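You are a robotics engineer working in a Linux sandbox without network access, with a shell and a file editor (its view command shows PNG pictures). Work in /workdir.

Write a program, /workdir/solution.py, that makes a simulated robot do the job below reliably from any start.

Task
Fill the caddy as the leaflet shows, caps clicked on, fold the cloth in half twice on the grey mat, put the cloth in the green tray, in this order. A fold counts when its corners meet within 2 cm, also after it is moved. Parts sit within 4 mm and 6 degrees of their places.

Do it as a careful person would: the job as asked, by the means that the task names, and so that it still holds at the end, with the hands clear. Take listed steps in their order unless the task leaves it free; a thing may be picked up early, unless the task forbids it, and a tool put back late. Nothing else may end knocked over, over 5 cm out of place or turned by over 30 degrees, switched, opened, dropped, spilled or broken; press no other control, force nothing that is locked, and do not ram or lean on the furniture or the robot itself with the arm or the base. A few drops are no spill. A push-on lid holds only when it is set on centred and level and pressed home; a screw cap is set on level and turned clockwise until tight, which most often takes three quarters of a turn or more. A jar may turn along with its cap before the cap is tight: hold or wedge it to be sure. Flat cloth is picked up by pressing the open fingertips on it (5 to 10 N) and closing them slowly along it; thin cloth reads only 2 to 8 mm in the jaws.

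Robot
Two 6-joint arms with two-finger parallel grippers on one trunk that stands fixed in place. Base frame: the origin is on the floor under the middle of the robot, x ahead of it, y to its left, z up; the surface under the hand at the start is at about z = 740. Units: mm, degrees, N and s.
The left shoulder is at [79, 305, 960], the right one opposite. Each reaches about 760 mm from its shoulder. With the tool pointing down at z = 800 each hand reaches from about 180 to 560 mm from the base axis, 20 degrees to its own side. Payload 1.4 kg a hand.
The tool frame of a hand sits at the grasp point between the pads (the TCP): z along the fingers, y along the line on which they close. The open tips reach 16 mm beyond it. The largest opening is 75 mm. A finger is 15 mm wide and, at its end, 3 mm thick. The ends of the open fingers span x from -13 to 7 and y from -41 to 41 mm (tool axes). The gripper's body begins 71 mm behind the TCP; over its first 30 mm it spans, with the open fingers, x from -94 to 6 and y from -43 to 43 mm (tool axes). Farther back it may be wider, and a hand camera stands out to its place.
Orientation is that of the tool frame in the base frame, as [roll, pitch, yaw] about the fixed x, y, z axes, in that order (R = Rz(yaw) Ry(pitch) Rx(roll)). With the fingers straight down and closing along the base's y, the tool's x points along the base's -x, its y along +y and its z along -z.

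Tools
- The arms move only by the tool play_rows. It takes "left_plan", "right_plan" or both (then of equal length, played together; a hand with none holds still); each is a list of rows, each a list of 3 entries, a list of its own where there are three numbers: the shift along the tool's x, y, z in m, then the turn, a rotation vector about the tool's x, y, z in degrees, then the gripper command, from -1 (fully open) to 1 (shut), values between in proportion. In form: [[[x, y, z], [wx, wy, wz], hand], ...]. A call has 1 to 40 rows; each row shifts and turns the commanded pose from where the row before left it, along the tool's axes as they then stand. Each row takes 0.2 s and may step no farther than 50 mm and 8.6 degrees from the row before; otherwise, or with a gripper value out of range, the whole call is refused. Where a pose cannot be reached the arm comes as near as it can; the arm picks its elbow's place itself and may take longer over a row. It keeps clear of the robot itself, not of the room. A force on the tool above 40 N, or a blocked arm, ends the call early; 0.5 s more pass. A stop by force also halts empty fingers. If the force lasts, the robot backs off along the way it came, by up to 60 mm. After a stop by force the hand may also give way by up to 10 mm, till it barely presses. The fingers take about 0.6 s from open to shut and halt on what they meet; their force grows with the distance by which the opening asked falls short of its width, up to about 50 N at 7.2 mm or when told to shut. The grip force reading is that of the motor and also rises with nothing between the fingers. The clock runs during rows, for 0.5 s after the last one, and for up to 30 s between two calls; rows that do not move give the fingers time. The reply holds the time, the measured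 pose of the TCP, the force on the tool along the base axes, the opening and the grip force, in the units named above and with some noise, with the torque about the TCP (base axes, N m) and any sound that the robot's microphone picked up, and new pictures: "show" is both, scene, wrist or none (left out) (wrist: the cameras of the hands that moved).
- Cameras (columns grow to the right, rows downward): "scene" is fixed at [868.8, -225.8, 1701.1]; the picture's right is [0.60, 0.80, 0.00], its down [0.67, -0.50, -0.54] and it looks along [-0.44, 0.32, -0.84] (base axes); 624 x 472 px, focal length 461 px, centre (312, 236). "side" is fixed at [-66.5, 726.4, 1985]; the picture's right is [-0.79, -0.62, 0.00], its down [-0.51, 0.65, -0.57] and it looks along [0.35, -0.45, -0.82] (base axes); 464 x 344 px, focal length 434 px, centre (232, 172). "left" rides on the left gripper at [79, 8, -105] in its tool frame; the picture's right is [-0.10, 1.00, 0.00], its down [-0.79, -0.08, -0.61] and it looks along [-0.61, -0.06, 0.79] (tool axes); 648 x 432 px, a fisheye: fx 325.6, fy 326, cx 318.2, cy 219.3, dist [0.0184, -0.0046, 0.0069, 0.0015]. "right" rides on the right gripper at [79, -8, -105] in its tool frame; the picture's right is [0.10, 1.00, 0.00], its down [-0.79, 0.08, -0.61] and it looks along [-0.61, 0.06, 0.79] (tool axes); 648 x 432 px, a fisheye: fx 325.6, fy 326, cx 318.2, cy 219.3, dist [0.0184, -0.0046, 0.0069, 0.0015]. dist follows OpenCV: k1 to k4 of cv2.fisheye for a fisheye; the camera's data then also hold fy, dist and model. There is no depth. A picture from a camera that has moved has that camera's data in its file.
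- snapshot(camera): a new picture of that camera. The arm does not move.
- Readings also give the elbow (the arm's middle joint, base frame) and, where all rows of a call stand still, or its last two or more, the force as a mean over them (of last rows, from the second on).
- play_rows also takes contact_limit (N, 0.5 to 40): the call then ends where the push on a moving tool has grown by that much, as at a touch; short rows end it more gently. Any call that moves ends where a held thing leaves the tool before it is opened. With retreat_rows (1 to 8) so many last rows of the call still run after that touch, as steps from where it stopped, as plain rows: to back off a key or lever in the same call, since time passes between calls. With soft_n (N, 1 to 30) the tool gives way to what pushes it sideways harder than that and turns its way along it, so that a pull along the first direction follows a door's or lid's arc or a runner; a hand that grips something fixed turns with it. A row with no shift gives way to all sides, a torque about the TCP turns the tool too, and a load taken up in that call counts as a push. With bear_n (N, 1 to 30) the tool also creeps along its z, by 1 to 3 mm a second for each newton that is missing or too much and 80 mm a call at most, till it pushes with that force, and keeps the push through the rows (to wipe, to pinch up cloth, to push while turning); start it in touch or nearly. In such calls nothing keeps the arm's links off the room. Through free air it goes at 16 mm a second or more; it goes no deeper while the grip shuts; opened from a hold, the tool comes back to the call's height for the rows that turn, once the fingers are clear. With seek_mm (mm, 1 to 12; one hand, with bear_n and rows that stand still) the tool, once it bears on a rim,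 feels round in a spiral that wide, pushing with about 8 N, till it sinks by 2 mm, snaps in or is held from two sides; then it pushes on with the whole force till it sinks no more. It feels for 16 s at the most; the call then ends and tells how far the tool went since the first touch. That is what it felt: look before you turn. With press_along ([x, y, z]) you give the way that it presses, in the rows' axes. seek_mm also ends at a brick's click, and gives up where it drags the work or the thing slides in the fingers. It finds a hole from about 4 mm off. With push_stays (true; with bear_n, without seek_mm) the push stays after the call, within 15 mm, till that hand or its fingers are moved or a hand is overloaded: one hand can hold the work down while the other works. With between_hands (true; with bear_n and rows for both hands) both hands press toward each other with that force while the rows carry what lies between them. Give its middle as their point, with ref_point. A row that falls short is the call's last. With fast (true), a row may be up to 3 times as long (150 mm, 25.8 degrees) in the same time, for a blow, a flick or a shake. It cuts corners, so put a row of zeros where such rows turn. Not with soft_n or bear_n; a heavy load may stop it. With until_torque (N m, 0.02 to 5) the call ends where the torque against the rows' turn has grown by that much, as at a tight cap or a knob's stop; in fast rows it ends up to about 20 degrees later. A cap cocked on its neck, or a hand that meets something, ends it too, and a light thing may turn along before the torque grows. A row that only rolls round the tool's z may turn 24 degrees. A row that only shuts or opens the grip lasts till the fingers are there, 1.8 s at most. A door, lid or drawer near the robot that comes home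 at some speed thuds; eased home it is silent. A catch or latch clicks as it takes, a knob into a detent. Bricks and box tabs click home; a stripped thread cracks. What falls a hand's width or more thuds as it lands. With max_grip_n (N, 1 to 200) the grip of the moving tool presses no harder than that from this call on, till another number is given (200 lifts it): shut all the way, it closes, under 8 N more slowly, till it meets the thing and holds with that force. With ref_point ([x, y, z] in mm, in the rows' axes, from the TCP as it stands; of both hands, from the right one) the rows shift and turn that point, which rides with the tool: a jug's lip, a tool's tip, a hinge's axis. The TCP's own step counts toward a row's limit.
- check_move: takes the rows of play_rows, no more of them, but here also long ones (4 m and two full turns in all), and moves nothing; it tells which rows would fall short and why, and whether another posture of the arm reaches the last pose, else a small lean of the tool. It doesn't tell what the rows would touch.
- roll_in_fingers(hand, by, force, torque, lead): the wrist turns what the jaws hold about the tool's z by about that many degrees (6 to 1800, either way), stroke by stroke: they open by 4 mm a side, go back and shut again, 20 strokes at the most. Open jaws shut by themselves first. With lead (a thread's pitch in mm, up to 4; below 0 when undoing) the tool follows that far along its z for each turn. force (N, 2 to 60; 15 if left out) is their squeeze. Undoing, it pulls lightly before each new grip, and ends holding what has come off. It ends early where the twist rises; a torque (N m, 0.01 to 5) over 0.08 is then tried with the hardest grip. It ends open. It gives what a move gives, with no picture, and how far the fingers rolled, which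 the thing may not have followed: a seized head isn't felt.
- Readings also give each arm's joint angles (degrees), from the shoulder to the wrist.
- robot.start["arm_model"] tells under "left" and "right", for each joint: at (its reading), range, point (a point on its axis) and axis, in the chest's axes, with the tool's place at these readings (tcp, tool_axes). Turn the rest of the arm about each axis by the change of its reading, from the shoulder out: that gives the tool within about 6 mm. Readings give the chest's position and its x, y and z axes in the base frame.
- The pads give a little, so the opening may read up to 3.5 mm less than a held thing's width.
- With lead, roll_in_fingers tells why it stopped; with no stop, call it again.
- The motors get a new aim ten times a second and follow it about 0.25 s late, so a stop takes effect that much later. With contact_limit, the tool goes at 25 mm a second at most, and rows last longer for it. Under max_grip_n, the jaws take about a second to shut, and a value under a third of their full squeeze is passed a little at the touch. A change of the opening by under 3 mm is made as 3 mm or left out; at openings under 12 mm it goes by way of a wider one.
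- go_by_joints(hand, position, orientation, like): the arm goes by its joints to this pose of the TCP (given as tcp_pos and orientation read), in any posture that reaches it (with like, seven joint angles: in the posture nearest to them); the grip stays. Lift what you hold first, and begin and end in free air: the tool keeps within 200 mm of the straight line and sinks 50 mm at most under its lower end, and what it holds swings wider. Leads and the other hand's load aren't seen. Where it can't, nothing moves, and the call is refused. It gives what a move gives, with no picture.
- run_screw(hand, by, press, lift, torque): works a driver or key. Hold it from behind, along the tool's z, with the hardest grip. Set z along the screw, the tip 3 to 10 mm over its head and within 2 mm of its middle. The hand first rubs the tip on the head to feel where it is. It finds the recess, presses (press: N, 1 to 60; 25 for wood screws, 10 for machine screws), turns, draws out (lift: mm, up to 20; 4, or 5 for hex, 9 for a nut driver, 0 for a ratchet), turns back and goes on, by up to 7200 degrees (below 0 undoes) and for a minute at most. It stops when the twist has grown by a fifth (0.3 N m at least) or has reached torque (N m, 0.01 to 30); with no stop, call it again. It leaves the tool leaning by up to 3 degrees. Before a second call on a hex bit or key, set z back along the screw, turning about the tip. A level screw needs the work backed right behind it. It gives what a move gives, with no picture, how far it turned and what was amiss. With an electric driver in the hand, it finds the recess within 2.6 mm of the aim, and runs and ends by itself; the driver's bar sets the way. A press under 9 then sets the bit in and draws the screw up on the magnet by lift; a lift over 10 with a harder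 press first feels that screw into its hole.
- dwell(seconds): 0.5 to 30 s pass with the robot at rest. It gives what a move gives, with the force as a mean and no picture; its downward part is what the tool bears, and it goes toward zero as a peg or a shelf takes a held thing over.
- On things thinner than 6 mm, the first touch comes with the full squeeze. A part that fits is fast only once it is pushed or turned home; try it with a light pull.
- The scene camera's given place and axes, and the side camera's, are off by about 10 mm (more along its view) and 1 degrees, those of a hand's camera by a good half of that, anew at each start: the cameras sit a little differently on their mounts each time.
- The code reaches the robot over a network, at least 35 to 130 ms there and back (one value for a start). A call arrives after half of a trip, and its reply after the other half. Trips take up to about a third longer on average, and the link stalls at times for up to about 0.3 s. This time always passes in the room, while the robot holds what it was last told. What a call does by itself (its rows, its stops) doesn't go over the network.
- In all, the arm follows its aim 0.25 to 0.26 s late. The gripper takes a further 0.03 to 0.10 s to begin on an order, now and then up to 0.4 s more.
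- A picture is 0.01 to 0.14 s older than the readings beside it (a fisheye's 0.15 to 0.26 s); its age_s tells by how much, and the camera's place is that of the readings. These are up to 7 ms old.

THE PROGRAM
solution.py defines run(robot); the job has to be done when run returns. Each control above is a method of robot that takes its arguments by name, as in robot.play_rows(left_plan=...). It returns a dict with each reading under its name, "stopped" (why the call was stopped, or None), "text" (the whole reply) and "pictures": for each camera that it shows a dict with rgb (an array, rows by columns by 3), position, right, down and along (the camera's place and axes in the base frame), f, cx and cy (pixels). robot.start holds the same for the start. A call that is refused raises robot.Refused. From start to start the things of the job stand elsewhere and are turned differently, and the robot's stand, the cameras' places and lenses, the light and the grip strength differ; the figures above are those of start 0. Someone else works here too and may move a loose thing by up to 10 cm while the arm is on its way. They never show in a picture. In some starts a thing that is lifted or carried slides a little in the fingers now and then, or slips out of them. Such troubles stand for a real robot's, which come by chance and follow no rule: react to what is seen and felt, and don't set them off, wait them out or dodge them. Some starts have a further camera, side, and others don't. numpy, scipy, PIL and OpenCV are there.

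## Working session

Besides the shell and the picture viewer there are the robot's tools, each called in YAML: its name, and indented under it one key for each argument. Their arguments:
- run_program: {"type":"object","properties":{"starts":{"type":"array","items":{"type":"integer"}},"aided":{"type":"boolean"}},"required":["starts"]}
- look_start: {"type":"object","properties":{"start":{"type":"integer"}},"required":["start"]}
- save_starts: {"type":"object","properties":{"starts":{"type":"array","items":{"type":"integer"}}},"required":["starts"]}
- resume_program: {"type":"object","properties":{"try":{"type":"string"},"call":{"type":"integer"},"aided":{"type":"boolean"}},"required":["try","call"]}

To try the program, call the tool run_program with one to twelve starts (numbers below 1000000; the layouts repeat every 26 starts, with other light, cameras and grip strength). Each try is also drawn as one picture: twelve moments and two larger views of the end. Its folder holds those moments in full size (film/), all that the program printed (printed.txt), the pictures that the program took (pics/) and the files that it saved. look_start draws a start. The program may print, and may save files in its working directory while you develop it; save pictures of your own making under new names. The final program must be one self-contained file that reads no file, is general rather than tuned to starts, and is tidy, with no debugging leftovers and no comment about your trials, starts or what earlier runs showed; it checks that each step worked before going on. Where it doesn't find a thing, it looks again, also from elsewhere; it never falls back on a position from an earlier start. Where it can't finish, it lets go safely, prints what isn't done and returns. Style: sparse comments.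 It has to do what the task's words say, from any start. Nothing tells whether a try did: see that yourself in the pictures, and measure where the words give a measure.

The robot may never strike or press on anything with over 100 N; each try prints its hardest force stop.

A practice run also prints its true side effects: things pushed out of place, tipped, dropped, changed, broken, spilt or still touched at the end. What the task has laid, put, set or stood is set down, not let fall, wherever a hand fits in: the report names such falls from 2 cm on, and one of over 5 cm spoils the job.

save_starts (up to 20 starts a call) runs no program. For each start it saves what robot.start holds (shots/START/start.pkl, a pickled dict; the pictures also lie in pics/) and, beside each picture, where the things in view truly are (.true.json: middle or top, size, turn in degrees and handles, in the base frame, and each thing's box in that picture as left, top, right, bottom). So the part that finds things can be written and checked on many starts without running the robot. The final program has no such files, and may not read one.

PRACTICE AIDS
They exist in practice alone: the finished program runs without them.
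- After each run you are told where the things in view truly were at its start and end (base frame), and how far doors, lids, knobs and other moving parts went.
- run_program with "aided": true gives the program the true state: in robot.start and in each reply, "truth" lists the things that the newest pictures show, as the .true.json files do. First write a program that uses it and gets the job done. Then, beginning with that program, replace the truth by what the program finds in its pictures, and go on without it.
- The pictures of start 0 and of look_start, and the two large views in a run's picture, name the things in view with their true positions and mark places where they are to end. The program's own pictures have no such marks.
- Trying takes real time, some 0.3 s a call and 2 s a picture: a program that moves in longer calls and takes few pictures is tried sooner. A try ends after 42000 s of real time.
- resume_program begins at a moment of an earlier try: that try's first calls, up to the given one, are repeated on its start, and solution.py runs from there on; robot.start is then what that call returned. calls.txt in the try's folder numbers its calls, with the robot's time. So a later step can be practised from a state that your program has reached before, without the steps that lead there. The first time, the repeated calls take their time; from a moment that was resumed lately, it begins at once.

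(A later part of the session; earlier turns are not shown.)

```bash
cd /workdir && cat src/d_view.py src/f_things.py
```

```text
class Lens:
    """A hand's fisheye camera."""

    def __init__(self, picture):
        self.K = np.array([picture['f'], picture['fy'], picture['cx'], picture['cy']], float)
        self.dist = np.r_[np.array(picture['dist'], float)[::-1], 1.]
        self.size = picture['rgb'].shape[:2]
        self.cast = np.ones(3, np.float32)

    def pixels(self, X):
        r = np.maximum(np.hypot(X[..., 0], X[..., 1]), 1e-9)
        angle = np.minimum(np.arctan2(r, X[..., 2]), 1.6)
        return self.K[2:] + self.K[:2] * X[..., :2] * (angle * np.polyval(self.dist, angle ** 2) / r)[..., None]

    def rays(self, uv):
        xy = (uv - self.K[2:]) / self.K[:2]
        angle = bent = np.maximum(norm(xy), 1e-9)
        for _ in range(6):
            angle = bent / np.polyval(self.dist, angle ** 2)
        return np.concatenate([xy * (np.sin(angle) / bent)[..., None], np.cos(angle)[..., None]], -1)


def sample(image, uv):
    flat_ = uv.reshape(-1, 2).astype(np.float32)
    padded = np.r_[flat_, np.zeros((-len(flat_) % 512 + 512, 2), np.float32)].reshape(-1, 512, 2)
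    values = cv2.remap(image, padded, None, cv2.INTER_LINEAR)
    return values.reshape((-1,) + image.shape[2:])[:len(flat_)].reshape(uv.shape[:-1] + image.shape[2:])


class View:
    """A picture from a hand's camera, with the arm's state when it was taken."""

    def __init__(self, arm, rgb):
        self.arm, self.lens, self.rgb = arm, arm.lens, rgb
        self.q, self.opening = arm.q.copy(), arm.opening
        self.update()

    def update(self):
        self.tool = self.arm.tool(self.q)
        self.pose = self.tool * self.arm.mount

    def pixels(self, points):
        return self.lens.pixels((points - self.pose.p) @ self.pose.R)

    def ground(self, uv, z):
        ray = self.lens.rays(np.asarray(uv, float)) @ self.pose.R.T
        return self.pose.p + ray * ((z - self.pose.p[2]) / np.minimum(ray[..., 2:], -1e-3))

    @cached_property
    def clear(self):
        """The pixels that the hand leaves free."""
        covered = np.zeros(self.lens.size, np.uint8)
        body = np.concatenate([along([[x, -60, -68], [x, 60, -68]], 10) for x in (10, -94)])
        for part in [finger_points(self.opening, sign, 4) for sign in (-1, 1)] + [body]:
            uv = self.lens.pixels(self.arm.mount.inv().carry(part))
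            cv2.fillConvexPoly(covered, cv2.convexHull(np.round(uv).astype(np.int32)), 1)
        v, u = np.indices(covered.shape)
        covered[(np.hypot(u - self.lens.K[2], v - self.lens.K[3]) > 350) | (v > 395)] = 1
        return 1 - cv2.dilate(covered, np.ones((9, 9), np.uint8), borderValue=1)

    def sees(self, points):
        return sample(self.clear, self.pixels(points)) > 0

    def white(self):
        """The colour of the brightest part of the table in view."""
        grid = np.stack(np.meshgrid(np.arange(0, self.lens.size[1], 4), np.arange(0, self.lens.size[0], 4)), -1)
        spots = self.ground(grid, TABLE)
        values = self.rgb[::4, ::4][(self.clear[::4, ::4] > 0) & (norm(spots - self.pose.p) < 900)].astype(np.float32)
        if len(values) < 100:
            return 180 * self.lens.cast
        level = (values / self.lens.cast).min(1)
        return np.median(values[level >= np.percentile(level, 85)], 0)

    @cached_property
    def colour(self):
        """The picture scaled so that the table is about 1, 1, 1."""
        level = np.clip((self.white() / self.lens.cast).max(), 110, 255)
        return (self.rgb / (self.lens.cast * level)).astype(np.float32)

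    @cached_property
    def dullness(self):
        """Low on all that is dark or coloured."""
        return cv2.GaussianBlur(self.colour ** 1.5, (0, 0), .6).min(2)

    def edges(self, outline, reach):
        """Looks for each point of an outline (point, tangent, way to the brighter side) across the edge."""
        points = outline[:, 0]
        uv = self.pixels(points)
        tangent = unit(self.pixels(points + .1 * outline[:, 1]) - uv)
        normal = tangent[:, ::-1] * [1, -1]
        normal *= np.sign(np.sum(normal * (self.pixels(points + .1 * outline[:, 2]) - uv), 1))[:, None]
        steps = np.arange(-reach - 1.5, reach + 1.6, .5)
        lines = uv[:, None] + steps[:, None] * normal[:, None]
        profile = sum(sample(self.dullness, lines + k * tangent[:, None]) for k in (-1, 0, 1)) / 3
        free = sample(self.clear, lines)
        slope = (profile[:, 4:] - profile[:, :-4]) * free[:, 4:] * free[:, :-4]
        rows = np.arange(len(uv))
        peaks = (slope[:, 1:-1] >= slope[:, 2:]) & (slope[:, 1:-1] > slope[:, :-2])
        best = 1 + (peaks * slope[:, 1:-1] / (1 + (steps[3:-3] / reach) ** 2)).argmax(1)
        before, top, after = (slope[rows, best + k] for k in (-1, 0, 1))
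        offset = steps[best + 2] + .5 * np.clip((after - before) / np.maximum(4 * top - 2 * before - 2 * after, 1e-6), -.5, .5)
        return uv + offset[:, None] * normal, normal, top * peaks[rows, best - 1] / (profile[rows, best + 4] + .3)


def rim(corners, step, bright=1.):
    """Outline of a level, anticlockwise polygon; brighter outside, or inside."""
    corners = np.asarray(corners, float)
    parts = []
    for a, b in zip(corners, np.roll(corners, -1, 0)):
        n = max(int(norm(b - a) / step), 1)
        points = a + (b - a) * ((np.arange(n) + .5) / n)[:, None]
        parts.append(np.stack(np.broadcast_arrays(points, unit(b - a), bright * np.cross(unit(b - a), UP)), 1))
    return np.concatenate(parts)


def rectangle(x0, x1, y0, y1, z):
    return np.array([[x0, y0, z], [x1, y0, z], [x1, y1, z], [x0, y1, z]], float)


def circle(x, y, z, radius, n=24):
    return [x, y, z] + radius * rot(2, np.arange(n) * 360 / n)[..., 0]


def placed(outline, pose):
    return outline @ pose.R.T + np.array([pose.p, [0, 0, 0], [0, 0, 0]])


class Map:
    """A grid over the table, for pictures as from straight above."""

    def __init__(self, x0, x1, y0, y1, step):
        self.step, self.corner = step, np.array([x0, y0], float)
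        self.xy = np.stack(np.meshgrid(np.arange(x0, x1, step), np.arange(y0, y1, step), indexing='ij'), -1).astype(float)

    def spots(self, z):
        return np.dstack([self.xy, np.full(self.xy.shape[:2], z)])

    def layers(self, views, z):
        """Each view's colours at that height; NaN where it sees nothing."""
        layers = []
        for view in views:
            uv = view.pixels(self.spots(z))
            layers.append(np.where(sample(view.clear, uv)[..., None] > 0, sample(view.colour, uv), np.nan))
        return np.array(layers)

    def search(self, terms, yaws):
        """Best place and yaw of a pattern: terms pair an evidence map with a weight function of x and y."""
        best = np.full(self.xy.shape[:2], -np.inf, np.float32), np.zeros(self.xy.shape[:2])
        for yaw in yaws:
            score = 0
            for evidence, radius, weight in terms:
                ticks = np.arange(-int(radius / self.step), int(radius / self.step) + 1) * self.step
                x, y = np.moveaxis(np.stack(np.meshgrid(ticks, ticks, indexing='ij'), -1) @ rot(2, yaw)[:2, :2], -1, 0)
                score = score + cv2.filter2D(np.float32(evidence), -1, np.float32(weight(x, y)), borderType=cv2.BORDER_CONSTANT)
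            best[1][score > best[0]] = yaw
            np.maximum(best[0], score, out=best[0])
        return best

    def peaks(self, scores, yaws, count, apart):
        scores, found = scores.copy(), []
        for _ in range(count):
            i = np.unravel_index(scores.argmax(), scores.shape)
            found.append((float(scores[i]), *self.xy[i], yaws[i]))
            scores[norm(self.xy - self.xy[i]) < apart] = -np.inf
        return found


def share(region):
    return region / max(region.sum(), 1)


def consensus(values, quantile=.5, least=1):
    """A quantile over the views that see each spot; 0 where too few do."""
    count = np.sum(~np.isnan(values), 0)
    index = np.maximum(count - 1, 0) * quantile
    ordered = np.sort(values, 0)
    middle = sum(np.take_along_axis(ordered, f(index).astype(int)[None], 0)[0] for f in (np.floor, np.ceil)) / 2
    return np.where(count >= least, middle, 0)
INKS = ('black', 'blue', 'red', 'green')
HUES = {'red': (1, 11), 'orange': (24, 9), 'yellow': (46, 9), 'green': (137, 25), 'blue': (226, 7.5), 'cloth': (214, 14)}
HOLES = {ink: np.array([-66. + 44 * k, 30., 46.]) for k, ink in enumerate(INKS)}
FLOOR, DECK, HOLE_DEPTH = 4., 20., 40.
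POCKET, RING = np.array([-27., -20., FLOOR]), np.array([61., -20., FLOOR])
MARKER_LENGTH, CAP_LENGTH, CAP_SEAT = 128., 40., 100.
BLOOM = .5
RACK_BARS = (16, 27), (75, 88)


def painted(outline):
    """Edges that show from wherever they can be seen."""
    return np.concatenate([outline, outline[:, 2:], -outline[:, 2:]], 1)


def creases(points, tangent, one, other):
    """Edges that show only as the silhouette between two faces."""
    return np.stack(np.broadcast_arrays(points, tangent, one + other, one, other), -2).reshape(-1, 5, 3)


def lathe(profile, ends):
    """Edges of a coloured piece of revolution; each end is 'free' or borders on 'white'."""
    out, step = rot(2, np.arange(48) * 7.5)[..., 0], rot(2, 3.75)
    z, r = np.array(profile, float).T
    sides = [unit(out * (z[k + 1] - z[k]) - UP * (r[k + 1] - r[k])) for k in range(len(z) - 1)]
    edges = []
    for k, side in enumerate(sides):
        a, b = out * r[k] + UP * z[k], out * r[k + 1] + UP * z[k + 1]
        n = int((z[k + 1] - z[k]) / 2)
        edges += [creases(a + (b - a) * (i + .5) / n, unit(b - a), side @ step, side @ step.T) for i in range(n)]
    for k, sign in ((0, -1), (-1, 1)):
        points, tangent, away = (out * r[k] + UP * z[k])[::2], np.cross(UP, out)[::2], sign * UP
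        if ends[k] == 'free':
            edges.append(creases(points, tangent, sides[k][::2], away))
        elif ends[k] == 'white':
            edges.append(painted(np.stack(np.broadcast_arrays(points, tangent, away), 1)))
    return np.concatenate(edges)


def brick(x, y, z):
    edges = []
    for height, face in ((0, -UP), (z, UP)):
        points, tangent, side = np.moveaxis(rim(rectangle(-x, x, -y, y, height), 4), 1, 0)
        edges.append(creases(points, tangent, side, face))
    for a, b in ((1, 1), (1, -1), (-1, 1), (-1, -1)):
        edges.append(creases(np.linspace([a * x, b * y, 3], [a * x, b * y, z - 3], 6), UP, np.array([a, 0., 0.]), np.array([0., b, 0.])))
    return np.concatenate(edges)


def beads(z0, z1, radius):
    return np.array([[0, 0, z, radius] for z in np.linspace(z0 + radius, z1 - radius, int((z1 - z0) / radius))])


class Shape:
    def __init__(self, edges, solids, balls):
        self.edges, self.solids, self.balls = edges, solids, balls
        self.middle = (balls[:, :3].min(0) + balls[:, :3].max(0)) / 2

    def outline(self, eye):
        sight = eye - self.edges[:, 0]
        return self.edges[np.sum(sight * self.edges[:, 3], 1) * np.sum(sight * self.edges[:, 4], 1) < 0, :3]


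MARKER = Shape(np.r_[lathe([(0, 8.5), (21.5, 8.5)], ('free', 'white')), lathe([(79.5, 8.6), (99, 8.6)], ('white', None)),
                     lathe([(102, 7), (110, 7), (121, 3)], (None, None))],
               [rod(0, 100, 8.5), rod(100, 113, 7), rod(113, MARKER_LENGTH, 4)], np.r_[beads(0, 112, 9), beads(110, MARKER_LENGTH, 5)])
CAP = Shape(lathe([(.4, 10), (CAP_LENGTH - .4, 10)], ('free', 'free')), [rod(.4, CAP_LENGTH - .4, 10)], beads(0, CAP_LENGTH, 10))
BOTTLE = Shape(lathe([(0, 18.25), (76, 18.25), (87, 10.3)], ('free', None)), [rod(0, 82, 18.25), rod(82, 102, 11), rod(102, 117, 7)],
               np.r_[beads(0, 90, 18.25), beads(88, 117, 10)])
ERASER = Shape(brick(54.3, 21.9, 29.8), [box(-54.5, 54.5, -22.2, 22.2, 0, 30)],
               np.array([[x, y, 15.5, 15.5] for x in np.linspace(-42, 42, 6) for y in (-9, 9)]))
CADDY = Shape(painted(np.concatenate([rim(circle(*hole, 9.5, 16), 9) for hole in HOLES.values()] + [
    rim(rectangle(-90, 90, 10, 50, 46), 5, -1), rim(circle(*RING[:2], DECK, 20.3), 9), rim(rectangle(-84, 30, -44.5, 4.5, DECK), 5),
    rim(rectangle(-90, 90, -50, 40, DECK), 5, -1)])),
    [box(-90, 90, 10, 50, 0, 46), box(-90, 90, -50, 10, 0, DECK)],
    np.array([[x, y, 20., 20.] for x in np.linspace(-75, 75, 7) for y in (-34, 0, 34)]))
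TRAY = Shape(brick(101, 101, 30), [box(97, 102, -102, 102, 0, 30).at(flat(0, 0, 0, yaw)) for yaw in (0, 90, 180, 270)], np.array([[0, 0, 15., 15.]]))


class Thing:
    def __init__(self, name, shape, colour=None):
        self.name, self.shape, self.colour = name, shape, colour
        self.pose = self.base = None
        self.fast, self.failures = False, 0

    def middle(self):
        return (self.pose * Pose(self.shape.middle)).p

    def solids(self):
        return [solid.at(self.pose) for solid in self.shape.solids] if self.pose else []


def hidden(points, eye, solids, margin):
    rays = points[:, None] + unit(eye - points)[:, None] * np.arange(2., 150, 3)[:, None]
    return gap(solids, np.dstack([rays, np.zeros(rays.shape[:2])]), 3.) < margin


def fit(shape, pose, views, spread, reaches=(8, 4, 2), others=(), held=False, about=None, alike=()):
    """Moves a shape onto its edges in the views; returns its pose and the share of its outline that was found, -1 if none is in sight.

    Edges are left out where other solids hide them, or where solids of a like colour stand behind them."""
    x, spread, about = np.zeros(7), np.r_[spread, BLOOM], pose.p if about is None else about
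    moved = lambda x: Pose(about + x[:3], turn(x[3:6])) * pose.shifted(-about)
    reaches, spare = list(reaches), 3
    while reaches:
        reach, terms, expected = reaches[0], [], 0
        for view in views:
            frame = view.tool if held else Pose()
            where = frame * moved(x)
            eye = where.inv().carry(view.pose.p[None])[0]
            outline = shape.outline(eye)
            outline = outline[view.sees(where.carry(outline[:, 0])) & ~hidden(outline[:, 0], eye, shape.solids, -.7)]
            points = where.carry(outline[:, 0])
            outline = outline[~hidden(points, view.pose.p, others, 2) & ~hidden(points, 2 * points - view.pose.p, alike, 2)]
            if len(outline):
                uv, normal, strength = view.edges(placed(outline, where), reach)
                good = strength > .025
                terms.append((view, frame, outline[good, 0], uv[good], normal[good], np.minimum(strength[good] / .12, 1)))
                expected += len(outline)
        if expected < 12:
            return pose, -1.
        misses = lambda x: np.concatenate([np.sum((view.pixels((frame * moved(x)).carry(points)) - uv) * normal, 1) + x[6]
                                           for view, frame, points, uv, normal, _ in terms])
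        trust, before = np.concatenate([term[-1] for term in terms]), misses(x)
        for leeway in (.6 * reach, .4 * reach, .3 * reach):
            miss = misses(x)
            weight = trust / (1 + (miss / leeway) ** 2) / .7
            J = np.stack([misses(x + 1e-3 * e) - miss for e in np.eye(7)], 1) * weight[:, None] / 1e-3
            x -= np.linalg.solve(J.T @ J + np.diag(spread ** -2), J.T @ (weight * miss) + x / spread ** 2)
        if spare and np.sum(np.abs(misses(x) - before) > .5 * reach) > .2 * expected:
            spare -= 1
        else:
            reaches.pop(0)
    return moved(x), float(np.sum(np.abs(misses(x)) < 1.2) / expected)


def tint(colour, name):
    """How surely pixels have that colour, from 0 to 1; NaN stays."""
    if name == 'black':
        return np.clip((.48 - colour.max(-1)) * 7, 0, 1) * np.clip((.16 - np.ptp(colour, axis=-1)) * 15, 0, 1)
    if name == 'white':
        return np.clip((colour.min(-1) - .55) * 6, 0, 1) * np.clip((.2 - np.ptp(colour, axis=-1)) * 12, 0, 1)
    hsv = cv2.cvtColor(np.float32(np.nan_to_num(colour)).reshape(-1, 1, 3), cv2.COLOR_RGB2HSV).reshape(colour.shape)
    hue, width = HUES[name]
    return np.clip(3.5 - 3 * np.abs(wrap(hsv[..., 0] - hue)) / width, 0, 1) * np.clip((hsv[..., 1] - .22) * 7, 0, 1) + 0 * colour[..., 0]


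def patch(x, y, x0, x1, half):
    return (x >= x0) & (x <= x1) & (np.abs(y) <= half)


def lying(x, y, z, yaw):
    return Pose([x, y, z], rot(2, yaw) @ rot(1, 90))


def guesses(thing, views, grid, count=3):
    """Likely poses of a thing that rests on the table, from its colours as seen from above."""
    def evidence(z, name=thing.colour):
        return consensus(tint(grid.layers(views, z), name), .4)

    def blob(x0, x1, half, fringe=7):
        return lambda x, y: share(patch(x, y, x0, x1, half)) - .7 * share(
            patch(x, y, x0 - 2 * fringe, x1 + 2 * fringe, half + 2 * fringe) & ~patch(x, y, x0 - fringe, x1 + fringe, half + fringe))

    def best(terms, yaws, apart=15):
        return [peak[1:] for peak in grid.peaks(*grid.search(terms, yaws), count, apart) if peak[0] > .3]

    if thing.shape is MARKER:
        terms = [(evidence(TABLE + 12), 80, lambda x, y: .4 * share(patch(x, y, -62, -43, 7)) + .4 * share(patch(x, y, 20, 42, 7))
                  + .2 * share(patch(x, y, 42, 58, 4)) - .7 * share(patch(x, y, -34, 12, 8)) - .4 * share(patch(x, y, 48, 64, 14) & (np.abs(y) > 8))),
                 (evidence(TABLE + 14, 'white') - 1, 80, lambda x, y: .4 * share(patch(x, y, -34, 12, 5)))]
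        return [lying(x, y, TABLE + 12, yaw) * Pose(-64 * UP) for x, y, yaw in best(terms, np.arange(0, 360, 5))]
    if thing.shape in (CAP, BOTTLE):
        radius, length = (10, CAP_LENGTH) if thing.shape is CAP else (18.25, 80)
        disc = lambda x, y: (share(np.hypot(x, y) < radius) - .5 * share(np.abs(np.hypot(x, y) - radius - 9) < 6)) / 3
        standing = best([(evidence(TABLE + z * length), 40, disc) for z in (.1, .5, .9)], [0])
        fallen = best([(evidence(TABLE + radius), length + 10, blob(-length / 2, length / 2, radius))], np.arange(0, 180, 7.5))
        return [flat(x, y, TABLE) for x, y, _ in standing] + [lying(x, y, TABLE + radius, yaw + flip) * Pose(-length / 2 * UP)
                                                              for x, y, yaw in fallen for flip in (0, 180)[:1 + (thing.shape is BOTTLE)]]
    if thing.shape is ERASER:
        return [flat(x, y, TABLE, yaw) for x, y, yaw in best([(evidence(TABLE + 30), 90, blob(-55, 55, 22.5, 6))], np.arange(0, 180, 4))]
    if thing.shape is TRAY:
        return [flat(x, y, TABLE, yaw) for x, y, yaw in best([(evidence(TABLE + 18), 190, blob(-101, 101, 101, 14))], np.arange(-45, 45, 5))]
    off = lambda x, y: np.hypot(wrap(x + 22, 44), y)
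    row = lambda x, y: share(patch(x, y, -88, 88, 18) & (off(x, y) > 12)) - share((off(x, y) < 8) & (np.abs(x) < 88))
    light = consensus(grid.layers(views, TABLE + 46).min(-1))
    rows = best([(1.4 * light, 95, row)], np.arange(0, 180, 2), 12)
    return [flat(x, y, TABLE, yaw + flip) * Pose([0, -30, 0]) for x, y, yaw in rows for flip in (0, 180)]


def boards(points, chance):
    """Solids for the leaning leaflets, from the points that were measured on them."""
    found = []
    while len(points) >= 8:
        triples = points[chance.integers(len(points), size=(1500, 3))]
        normals = unit(np.cross(triples[:, 1] - triples[:, 0], triples[:, 2] - triples[:, 0]))
        on = (np.abs(np.sum((points - triples[:, :1]) * normals[:, None], -1)) < 3) & (np.abs(np.abs(normals[:, 2:]) - .5) < .3)
        on &= norm(points - triples[:, :1]) < 480
        on = on[on.sum(1).argmax()]
        if on.sum() < 8:
            break
        middle = points[on].mean(0)
        normal = np.linalg.svd(points[on] - middle)[2][2]
        normal *= np.sign(normal[2])
        level = unit(np.cross(UP, normal))
        face = Pose(middle, np.c_[level, np.cross(normal, level), normal])
        across, foot = (points[on] - middle) @ level, (TABLE - middle[2]) / face.R[2, 1]
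        spare = max((440 - np.ptp(across)) / 2, 20)
        found.append(box(across.min() - spare, across.max() + spare, foot, foot + 340, -120, 2).at(face))
        points = points[found[-1].distance(points) > 15]
    return found


def cloth_outline(views, grid, z):
    """Points round the cloth as seen from above, if it lies at that height."""
    blue = np.uint8(cv2.GaussianBlur(np.float32(consensus(tint(grid.layers(views, z), 'cloth'))), (3, 3), 0) > .5)
    blue = cv2.morphologyEx(blue, cv2.MORPH_OPEN, np.ones((3, 3), np.uint8))
    contour = max(cv2.findContours(blue, cv2.RETR_EXTERNAL, cv2.CHAIN_APPROX_NONE)[0], key=cv2.contourArea, default=None)
    if contour is None or cv2.contourArea(contour) * grid.step ** 2 < 5000:
        raise Stuck('the cloth was not found')
    return grid.corner + grid.step * contour[:, 0, ::-1]


def area(polygon):
    x, y = polygon[..., 0], polygon[..., 1]
    return np.sum(x * np.roll(y, -1, -1) - y * np.roll(x, -1, -1), -1) / 2


def corners_of(outline):
    """The four points of an outline that enclose the most, anticlockwise."""
    hull = cv2.approxPolyDP(cv2.convexHull(np.float32(outline)), 1., True)[:, 0]
    fours = hull[list(combinations(range(len(hull)), 4))]
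    return np.float64(fours[area(fours).argmax()])
```

```bash
cd /workdir && cat src/g_motion.py src/h_survey.py src/i_plan.py
```

```text
PARK = {'left': np.array([10., -28., 98., 85., 0., 0.]), 'right': np.array([-25., -28., 98., 85., 0., 0.])}
EFFORT = np.array([1.5, 1.5, 1., .7, .7, .4])
ROBOT = [box(-100, 170, -430, 430, 785, 860), rod(860, 1800, 50)] + [rod(-100, 40, 62).at(Pose(p)) for p in SHOULDER.values()]


def jaw(width):
    return float(np.clip(1 - 2 * width / OPEN, -1, 1))


def resample(values, times):
    return np.stack([np.interp(times, np.arange(len(values)), column) for column in np.transpose(values)], -1)


class Motion:
    """Moves the arms among the obstacles."""

    def __init__(self, robot):
        self.robot = robot
        self.left, self.right = self.arms = [Arm(side, robot.start) for side in ('left', 'right')]
        self.fixtures, self.things = [], []
        self.chance = np.random.default_rng(1)
        self.snaps = 0

    def other(self, arm):
        return self.right if arm is self.left else self.left

    def scenery(self, skip=()):
        return [solid for thing in self.things if thing not in skip and all(thing is not arm.held for arm in self.arms)
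                for solid in thing.solids()]

    def obstacles(self, arm, skip=()):
        return self.fixtures + [solid.at(arm.base) for solid in ROBOT] + self.scenery(skip)

    def play(self, orders, grips=None, **options):
        """Sends each arm its motor orders, cut into rows that the robot accepts."""
        if not all(np.isfinite(o).all() for o in orders.values()):
            raise Stuck('a pose is out of reach')
        sizes = [np.maximum(norm(shift) / 42, norm(swing) / 7.5) for shift, swing in (arm.steps(o) for arm, o in orders.items())]
        times = np.concatenate([k + np.arange(1, n + 1) / n for k, n in enumerate(np.max(sizes, 0).astype(int) + 1)])
        rows = {arm: resample(np.c_[np.r_[[arm.order], o], np.r_[arm.grip, [arm.grip] * len(o) if grips is None else grips]], times)
                for arm, o in orders.items()}
        for part in np.array_split(np.arange(len(times)), (len(times) + 39) // 40):
            plans = {arm.side + '_plan': arm.rows(r[part, :6], r[part, 6]) for arm, r in rows.items()}
            try:
                reply = self.robot.play_rows(**plans, **options)
            except self.robot.Refused as refusal:
                raise Stuck(str(refusal))
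            self.snaps += any(line.startswith('heard') and ('snap' in line or 'click' in line) for line in reply['text'].splitlines())
            for arm, r in rows.items():
                arm.order, arm.grip = r[part[-1], :6], r[part[-1], 6]
                arm.read(reply)
            if reply['stopped'] or 'fell short' in reply['text'] or 'out of reach' in reply['text']:
                for arm in rows:
                    arm.order = arm.q.copy()
                raise (Slipped if 'held thing' in reply['text'] else Halted)(reply['stopped'] or 'a pose was out of reach')
        return reply

    def follow(self, paths, free=True):
        """Takes the arms along paths of joint angles; in free air, what they miss corrects the next orders."""
        self.play({arm: arm.orders(path) for arm, path in paths.items()})
        for arm, path in paths.items():
            if free:
                arm.order = arm.order + .4 * np.clip(arm.q - path[-1], -1.5, 1.5)

    def glide(self, arm, goal, step=20., free=True):
        path = arm.line(goal, step)
        if slack(path).min() < -1:
            raise Stuck('a straight move is out of reach')
        self.follow({arm: path}, free)

    def nudge(self, arm, shift, point=(0., 0., 0.), rows=1, free=True):
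        """Shifts a point of the tool a little, by the three strong joints, which move more finely than the wrist."""
        change = np.linalg.solve(arm.levers(point)[:, :3], shift)
        moved = np.r_[np.abs(change) > .025, [False] * 3]
        path = arm.q + np.outer(np.arange(1, rows + 1) / rows, np.r_[change, 0, 0, 0] * moved)
        self.play({arm: np.where(moved, arm.orders(path), arm.order)})
        if free:
            arm.order = arm.order + .5 * moved * np.clip(arm.q - path[-1], -1, 1)

    def settle(self, arm, target, point=(0., 0., 0.), within=.7, tries=4):
        for _ in range(tries):
            miss = target - (arm.tool() * Pose(point)).p
            if norm(miss * [1, 1, .5]) < within:
                break
            self.nudge(arm, miss, point, int(norm(miss) / 10) + 1)

    def grip(self, arms, width, rows=3, **options):
        return self.play({arm: [arm.order] * rows for arm in arms}, [jaw(width)] * rows, **options)

    def bearing_on(self, arm, force, point):
        """Motor orders with which a point of the tool pushes with a force on what it touches."""
        give = np.degrees(force @ arm.levers(point)) / STIFFNESS
        arm.lead = np.sign(give)
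        return arm.q + give + STICTION * np.tanh(give / .3)

    def look(self, arm):
        reply = self.play({arm: [arm.order]}, show='wrist')
        return View(arm, reply['pictures'][arm.side]['rgb'])

    def route(self, arm, goal, margin=25.):
        """Joint angles to pass on a free way to the goal."""
        solids, load = self.obstacles(arm) + self.other(arm).solids(), arm.load()
        ends = np.array([arm.q, goal])
        tools = arm.tool(ends)
        near = gap(solids, arm.balls(ends, arm.opening, load), margin)

        def clear(q):
            way = norm(arm.tool(q).p[:, None] - tools.p)
            need = np.minimum((near + .2 * way).min(1), margin) - 2
            return (gap(solids, arm.balls(q, arm.opening, load), margin) >= need) & (slack(q) >= min(0, slack(ends).min()))

        nodes = [ends - [0, lift, 0, 0, 0, 0] for lift in (5, 10, 17, 25, 35)]
        nodes += [arm.joints(tools.shifted(way * d)) for d in (30, 70, 130) for way in (UP, -tools.R[..., 2], UP - tools.R[..., 2])]
        nodes += [np.c_[ends[:, 0], [PARK[arm.side][1:]] * 2]]
        nodes += [ends - [0, 12, 0, 0, 0, 0] + self.chance.normal(0, 12, (2, 6)) / EFFORT for _ in range(20)]
        nodes = np.concatenate(nodes)
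        nodes = nodes[slack(nodes) > 0]
        nodes = np.r_[ends, nodes[clear(nodes)]]
        cost, passed = norm((nodes[:, None] - nodes) * EFFORT) + 4, set()
        while True:
            length, before = sparse.csgraph.dijkstra(cost, False, 1, True)
            if np.isinf(length[0]):
                raise Stuck('there is no free way for the arm')
            way = [0]
            while way[-1] != 1:
                way.append(before[way[-1]])
            for a, b in zip(way, way[1:]):
                if (a, b) not in passed and not clear(np.linspace(nodes[a], nodes[b], int(cost[a, b] / 1.5) + 2)).all():
                    cost[a, b] = cost[b, a] = 0
                    break
                passed.add((a, b))
            else:
                return nodes[way[1:]]

    def travel(self, arm, goal):
        if np.abs(goal - arm.q).max() > 1:
            self.follow({arm: arm.sweep(self.route(arm, goal))})

    def park(self, arm):
        self.travel(arm, PARK[arm.side])
def spot_cloth(picture):
    """Rough place of the cloth in a picture of a fixed camera."""
    red, green, blue = np.moveaxis(picture['rgb'].astype(float), -1, 0)
    count, _, stats, centres = cv2.connectedComponentsWithStats(np.uint8((blue > 1.5 * red) & (blue > 1.1 * green) & (blue > 50)))
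    if count < 2 or stats[1:, 4].max() < (picture['f'] / 15) ** 2:
        return None
    u, v = (centres[1 + stats[1:, 4].argmax()] - [picture['cx'], picture['cy']]) / picture['f']
    ray = np.array(picture['along']) + u * np.array(picture['right']) + v * np.array(picture['down'])
    return picture['position'] + ray * (MAT - picture['position'][2]) / ray[2]


class Survey(Motion):
    """Calibrates the arms and keeps track of what is on the table."""

    def outlooks(self, arm, centre, count, scatter=140.):
        """Joint angles, unlike one another, at which the hand's camera looks down on a part of the table."""
        draw = lambda low, high: self.chance.uniform(low, high, 8000)
        tools = Pose(np.c_[draw(260, 620), centre[1] + draw(-260, 260), draw(925, 1060)], aim(draw(-70, 70), draw(-20, 45), draw(-25, 25)))
        q, eye, ray = arm.joints(tools), (tools * arm.mount).p, tools.R @ unit([-.45, 0, .9])
        miss = norm((eye + ray * ((TABLE - eye[:, 2:]) / ray[:, 2:]) - centre)[:, :2])
        good = np.nonzero((slack(q) > 6) & (ray[:, 2] < -.4) & (q[:, 1] > -25))[0]
        good = good[np.argsort(miss[good])][:600]
        good = good[gap(self.obstacles(arm) + self.other(arm).solids(), arm.balls(q[good], OPEN, arm.load())) > 25]
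        q = q[good[:max(np.sum(miss[good] < scatter), 3 * count)]]
        picked = [0]
        while len(picked) < min(count, len(q)):
            picked.append(int(norm((q[:, None] - q[picked]) * [1.5, 1, 1, 1, 1.5, .7]).min(1).argmax()))
        return list(q[picked]) if len(q) else []

    def tour(self, arm, centre, count, scatter=140.):
        self.park(self.other(arm))
        stops, views = self.outlooks(arm, centre, count, scatter), []
        while stops:
            self.travel(arm, stops.pop(int(np.argmin([norm(q - arm.q) for q in stops]))))
            views.append(self.look(arm))
        return views

    def calibrate(self):
        self.fixtures = [box(170, 2000, -2000, 2000, 0, 875)]
        self.park(self.right)
        self.park(self.left)
        cameras = [name for name in ('scene', 'side') if name in self.robot.start['pictures']]
        spots = (spot_cloth(self.robot.snapshot(camera=name)['pictures'][name]) for name in cameras * 2)
        middle = next((spot for spot in spots if spot is not None), None)
        if middle is None:
            raise Stuck('the cloth was not found')
        self.fixtures += [box(765, 2000, -2000, 2000, 0, 2000), box(-2000, 2000, middle[1] + 640, 2000, 0, 2000)]
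        self.mat, self.views, self.landmarks = None, {}, []
        for arm, side in ((self.left, 230), (self.right, -120)):
            for attempt in range(3):
                self.views[arm] = self.tour(arm, middle + [40, side, 0], 18 + 4 * attempt, 160)
                calibration = Calibration(arm, self.views[arm])
                try:
                    self.mat = calibration.solve(self.mat)
                    break
                except Stuck:
                    calibration.undo()
            else:
                raise Stuck(f'the {arm.side} camera could not be calibrated')
            self.landmarks += list(calibration.landmarks())

    def on_mat(self, x, y, z=0.):
        return self.mat.carry(np.array([[x, y, z]], float))[0]

    def locate(self, thing, views):
        """Searches the views for a thing; tells whether it was found."""
        x, y, _ = self.mat.p
        grid = Map(x - 300, x + 400, y - 560, y + 60, 4) if thing.shape is TRAY else Map(x - 290, x + 310, y - 150, y + 590, 2)
        best, others = (None, .55), self.scenery([other for other in self.things if thing in (other, other.base, other.base and other.base.base)])
        for guess in guesses(thing, views, grid):
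            middle = (guess * Pose(thing.shape.middle)).p
            near = sorted((view for view in views if view.sees(middle[None])[0]), key=lambda view: norm(view.pose.p - middle))
            found = fit(thing.shape, guess, near[:6], [10, 10, 3, 1, 1, 10], others=others, about=middle)
            if found[1] > best[1] and gap(others, carry_balls(found[0], thing.shape.balls)) > -6:
                best = found
        if best[0]:
            self.shift(thing, best[0])
            thing.base = None
        return best[0] is not None

    def shift(self, thing, pose):
        """Moves a thing, with all that sits in it."""
        for other in self.things:
            if other.base is thing:
                self.shift(other, pose * thing.pose.inv() * other.pose)
        thing.pose = pose

    def furnish(self):
        self.mat = self.mat * flat(0, 0, 0, -90 * round(bearing(self.mat.R[:, 0]) / 90))
        self.caddy, self.tray = Thing('caddy', CADDY), Thing('tray', TRAY, 'green')
        self.bottle, self.eraser = Thing('bottle', BOTTLE, 'orange'), Thing('eraser', ERASER, 'yellow')
        self.markers = [Thing(ink + ' marker', MARKER, ink) for ink in INKS]
        self.caps = [Thing(ink + ' cap', CAP, ink) for ink in INKS]
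        self.things = [self.caddy, self.tray, self.bottle, self.eraser] + self.markers + self.caps
        points = np.array(self.landmarks)
        points = points[(points[:, 2] > TABLE + 20) & (self.mat.inv().carry(points)[:, 0] > MAT_HALF)]
        self.fixtures = [box(-2000, 2000, -2000, 2000, 0, TABLE), box(-2000, 2000, 760, 2000, -800, 1300).at(self.mat)] + boards(points, self.chance)
        for thing in self.things:
            self.locate(thing, self.views[self.right if thing is self.tray else self.left])
        for marker in self.markers:
            if marker.pose:
                level = flat(*marker.pose.p[:2], TABLE, bearing(marker.pose.R[:, 2]))
                self.fixtures += [box(start, end, -24, 24, 0, 10).at(level) for start, end in RACK_BARS]
PAD = np.array([.75, 0, 9])
HOPELESS = 100.
SPINS = Pose(np.zeros(3), rot(2, np.arange(0, 360, 10)))
HALF_TURNS = Pose(np.zeros(3), rot(2, np.array([0, 180])))
CORNERS = np.array([[-5.5, 0, 16, 0], [7, 0, 16, 0], [-62, 0, -38, 0], [-88, 0, -49, 0], [79, 0, -105, 18]])


def stack(poses):
    return Pose([pose.p for pose in poses], [pose.R for pose in poses])


class Holds:
    """Poses of a thing in the tool's frame, with the width between the jaws and how poor each hold is."""

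    def __init__(self, pose, width, cost):
        self.pose, self.width, self.cost = pose, np.array(width, float), np.array(cost, float)

    def __getitem__(self, index):
        return Holds(self.pose[index], self.width[index], self.cost[index])

    def across(self):
        return np.abs(self.pose.R[..., 1, 2]) < .5


def holds_on(shape, stations, ends=(), rolls=(0,)):
    """Holds across a thing at stations (x, y, z, width, cost), and by its two ends."""
    rows = [(*station, depth, roll, swing) for station in stations for depth in (7, 10, 13) for roll in rolls for swing in range(0, 360, 6)]
    rows += [(*station, depth, 90, swing) for station in ends for depth in (9, 13) for swing in (0, 3, 7)]
    rows = np.array(rows, float)
    width, cost, depth, roll, swing = rows[:, 3:].T
    R = rot(1, swing) @ rot(0, roll)
    pose = Pose(PAD + np.outer(depth - PAD[2], UP) - (R @ rows[:, :3, None])[..., 0], R)
    body = hand_balls('left', OPEN)
    free = gap(shape.solids, carry_balls(pose.inv(), body[body[:, 3] > 0])) > 8
    return Holds(pose, width, cost + np.interp(depth, [7, 10, 13], [0, 1, 5]))[free]


HOLDS = {MARKER: holds_on(MARKER, [(0, 0, 46, 18, 1), (0, 0, 60, 18, 0), (0, 0, 96, 17.3, 2), (0, 0, 105, 14, 4)]),
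         CAP: holds_on(CAP, [(0, 0, 11, 20, 2), (0, 0, 20, 20, 0), (0, 0, 29, 20, .5)], [(0, 0, 20, 39.5, 1)]),
         BOTTLE: holds_on(BOTTLE, [(0, 0, 48, 36.5, 0), (0, 0, 66, 36.5, 0), (0, 0, 95, 22, 5)]),
         ERASER: holds_on(ERASER, [(x, 0, 22, 44.5, abs(x) / 20) for x in (-45, -30, -15, 0, 15, 30, 45)]),
         CADDY: holds_on(CADDY, [(x, 30, 36, 40, abs(x) / 20) for x in (-44, 0, 44)], rolls=(0, 180))}
RESTS = {MARKER: [lying(-64, 0, 9, 0)], CAP: [lying(-20, 0, 10, 0)] * 2 + [Pose()], BOTTLE: [Pose()], ERASER: [Pose()]}
SKEWS = {CAP: [(yaw, 0) for yaw in (-15, 15, -28, 28)], MARKER: [(-12, 0), (12, 0)], BOTTLE: [], CADDY: [(0, -10), (0, 10), (0, -18), (0, 18)],
         ERASER: [(yaw, lean) for yaw in (0, -15, 15) for lean in (0, -10, 10, -18, 18)][1:]}


class Seat:
    """Where a thing belongs: poses relative to a base, how poor each is, and how deep the thing is sunk."""

    def __init__(self, base, places, depth, costs=0.):
        self.base, self.places, self.depth, self.costs = base, stack(places), depth, costs

    def frame(self):
        return self.base.pose if self.base else Pose()

    def poses(self):
        return self.frame() * self.places


class Stance:
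    """Where a hand takes or leaves a thing, and the way by which the empty hand comes or goes."""

    def __init__(self, arm, holds, opening, tool, way):
        self.arm, self.hold, self.width, self.opening, self.tool, self.way = arm, holds.pose, float(holds.width), opening, tool, way


class Options:
    """The costs of an arm having a thing at each of some poses, for each of some holds.

    A skew (yaw, lean) sets the jaws at a slant; they straighten the thing as they close."""

    def __init__(self, arm, shape, poses, holds, solids, spare, lift, skew=(0, 0)):
        self.arm, self.holds, self.spare = arm, holds, spare + .5 * np.hypot(*skew)
        twins = {ERASER: HALF_TURNS, CADDY: HALF_TURNS[:1]}.get(shape, SPINS)
        pads = (poses[:, None] * twins[None] * (holds.pose.inv() * Pose(PAD))[:, None, None])[...]
        slant = rot(2, skew[0]) @ turn(skew[1] * poses.R[:, :, 0])
        self.tools = Pose(pads.p - .2 * abs(skew[1]) * UP, slant[:, None] @ pads.R) * Pose(-PAD)
        low = carry_balls(self.tools, CORNERS)
        index = np.nonzero((self.tools.R[..., 2, 2] < .1) & ((low[..., 2] - low[..., 3]).min(-1) > TABLE - 2))
        cost, tools = np.full(self.tools.R.shape[:3], np.inf), self.tools[index]
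        balls = carry_balls(poses, shape.balls)
        above = (balls[..., 2] + balls[..., 3]).max(-1)[index[1]] - tools.p[:, 2]
        rise = UP - tools.R[..., 1] * tools.R[:, 2:, 1]
        ways = np.where(above[:, None] < 25, (above[:, None] + 42) * unit(rise), (50 + 35 * tools.R[:, 2:, 2] ** 2) * -tools.R[..., 2])
        reach = np.min([slack(arm.joints(tools.shifted(shift))) for shift in (0, lift * UP, ways)], 0)
        clear = np.where(reach > 1.5, 14., -1)
        for shift in (0 * ways, ways / 2, 0 * ways + lift * UP, ways, ways / 4, 0 * ways + lift / 2 * UP):
            for width in np.unique(holds.width):
                left = np.nonzero((clear > 1.5) & (holds.width[index[0]] == width))[0]
                balls = arm.balls(np.nan_to_num(arm.joints(tools[left].shifted(shift[left]))), width + self.spare)
                balls[..., 3] += 4 * (balls[..., 3] > 0)
                clear[left] = np.minimum(clear[left], gap(solids, balls, 14.))
        if any(skew):
            clear[gap(solids[2:], carry_balls(tools * holds.pose[index[0]], shape.balls), 1.) < -2] = -1
        cost[index] = np.where(clear > 1.5, 30 / np.maximum(clear, 1) + 40 / (np.clip(reach, 0, 25) + 2), np.inf)
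        self.ways = np.zeros(cost.shape + (3,))
        self.ways[index] = ways
        self.cost, self.spin = cost.min(2) + .5 * np.hypot(*skew), cost.argmin(2)

    def stance(self, hold, pose):
        index = hold, pose, self.spin[hold, pose]
        return Stance(self.arm, self.holds[hold], self.holds.width[hold] + self.spare, self.tools[index], self.ways[index])


class Planner(Survey):
    """Chooses how to take hold of things and where to put them down."""

    def surroundings(self, arm, skip):
        """What a hand must keep off at close quarters; the fingertips may graze the table."""
        return [box(-2000, 2000, -2000, 2000, 0, TABLE - 4), box(-MAT_HALF, MAT_HALF, -MAT_HALF, MAT_HALF, -50, -4).at(self.mat)
                ] + self.obstacles(arm, skip)[1:]

    def options(self, arm, thing, poses, holds, spare=13, lift=35, skew=(0, 0)):
        return Options(arm, thing.shape, poses, holds, self.surroundings(arm, [thing]), spare, lift, skew)

    def takes(self, thing):
        """Ways to take a thing where it is; slanted ones only where square ones are poor."""
        holds, poses = HOLDS[thing.shape], stack([thing.pose])
        found = [self.options(arm, thing, poses, holds) for arm in self.arms]
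        if min((options.cost[:, 0] + holds.cost).min() for options in found) > 15:
            found += [self.options(arm, thing, poses, holds, skew=skew) for arm in self.arms for skew in SKEWS[thing.shape]]
        return [options for options in found if np.isfinite(options.cost).any()]

    def leaves(self, arm, thing, seat, holds):
        options = self.options(arm, thing, seat.poses(), holds, 5, max(seat.depth + 10, 30))
        options.cost = np.where(holds.across()[:, None] | (seat.base is None), options.cost + seat.costs, np.inf)
        return options

    def clearings(self, thing, seat):
        """Places on the bare table to put a thing down, with the cost of bringing it to its seat from there."""
        draw = lambda low, high: self.chance.uniform(low, high, 1500)
        rests = RESTS[thing.shape]
        kinds = np.arange(1500) % len(rests)
        poses = self.mat * Pose(np.c_[draw(-190, 120), draw(MAT_HALF + 25, 490), draw(-2, -2)], rot(2, draw(0, 360))) * stack(rests)[kinds]
        balls = carry_balls(poses, thing.shape.balls)
        edge = carry_balls(self.mat.inv() * poses, thing.shape.balls)
        room = gap(self.fixtures[1:] + self.scenery([thing]), balls, 40.)
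        room[((edge[..., 1] - edge[..., 3]).min(1) < MAT_HALF + 8) | (edge[..., 0].min(1) < -200)] = 0
        best = np.concatenate([np.argsort(-room * (kinds == k), kind='stable')[:36 // len(rests)] for k in range(len(rests))])
        poses, onward, holds = poses[best], np.full(36, np.inf), HOLDS[thing.shape]
        for arm in self.arms:
            cost = self.leaves(arm, thing, seat, holds).cost.min(1) + holds.cost + 6 * (arm is self.right)
            few = self.some(cost)
            onward = np.r_[[onward], self.options(arm, thing, poses, holds[few]).cost + cost[few, None]].min(0)
        return Seat(None, [poses[k] for k in range(36)], 0, np.where(room[best] > 10, onward, np.inf))

    def some(self, cost, count=50):
        return np.argsort(cost + self.chance.uniform(0, 5, len(cost)))[:min(np.isfinite(cost).sum(), count)]

    def choose(self, thing, takes, seat):
        """The cost and stance of the best take from which the thing can go straight to the seat."""
        best, holds = (np.inf, None), HOLDS[thing.shape]
        for arm in self.arms:
            mine = [options for options in takes if options.arm is arm]
            if mine:
                first = np.array([options.cost[:, 0] for options in mine]) + holds.cost + 6 * (arm is self.right)
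                first += self.chance.uniform(0, 3 * thing.failures, first.shape)
                few = self.some(first.min(0), 50 if len(seat.places.p) > 30 else 400)
                cost = first.min(0)[few] + self.leaves(arm, thing, seat, holds[few]).cost.min(1)
                if cost.min() < best[0]:
                    hold = few[cost.argmin()]
                    best = cost.min(), mine[first[:, hold].argmin()].stance(hold, 0)
        return best

    def plan(self, thing, seat):
        """How to take a thing, and where to bring it: to its seat, or to where it can be taken better."""
        takes = self.takes(thing)
        cost, stance = self.choose(thing, takes, seat)
        if cost > 32 and takes and thing.shape in RESTS:
            clearing = self.clearings(thing, seat)
            detour = self.choose(thing, takes, clearing)
            if detour[0] < cost:
                (cost, stance), seat = detour, clearing
        self.plan_cost = cost  # dev
        if stance is None:
            raise Stuck(f'no hand can bring the {thing.name} to its place')
        return stance, seat

    def seat(self, thing):
        if thing.shape is MARKER:
            return Seat(self.caddy, [Pose(HOLES[thing.colour] - HOLE_DEPTH * UP)], HOLE_DEPTH)
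        if thing.shape is CAP:
            return Seat(self.markers[INKS.index(thing.colour)], [Pose(CAP_SEAT * UP)], MARKER_LENGTH - CAP_SEAT)
        if thing.shape is BOTTLE:
            return Seat(self.caddy, [Pose(RING)], DECK - FLOOR)
        leans, heights = np.array([(lean, height) for lean in (0, 6, 11, 16, 22) for height in (0, 4, 8)]).T
        return Seat(self.caddy, [Pose(POCKET + (height + 22 * np.sin(np.radians(lean))) * UP, rot(0, lean))
                                 for lean, height in zip(leans, heights)], DECK - FLOOR, leans / 6 + heights / 4)
```

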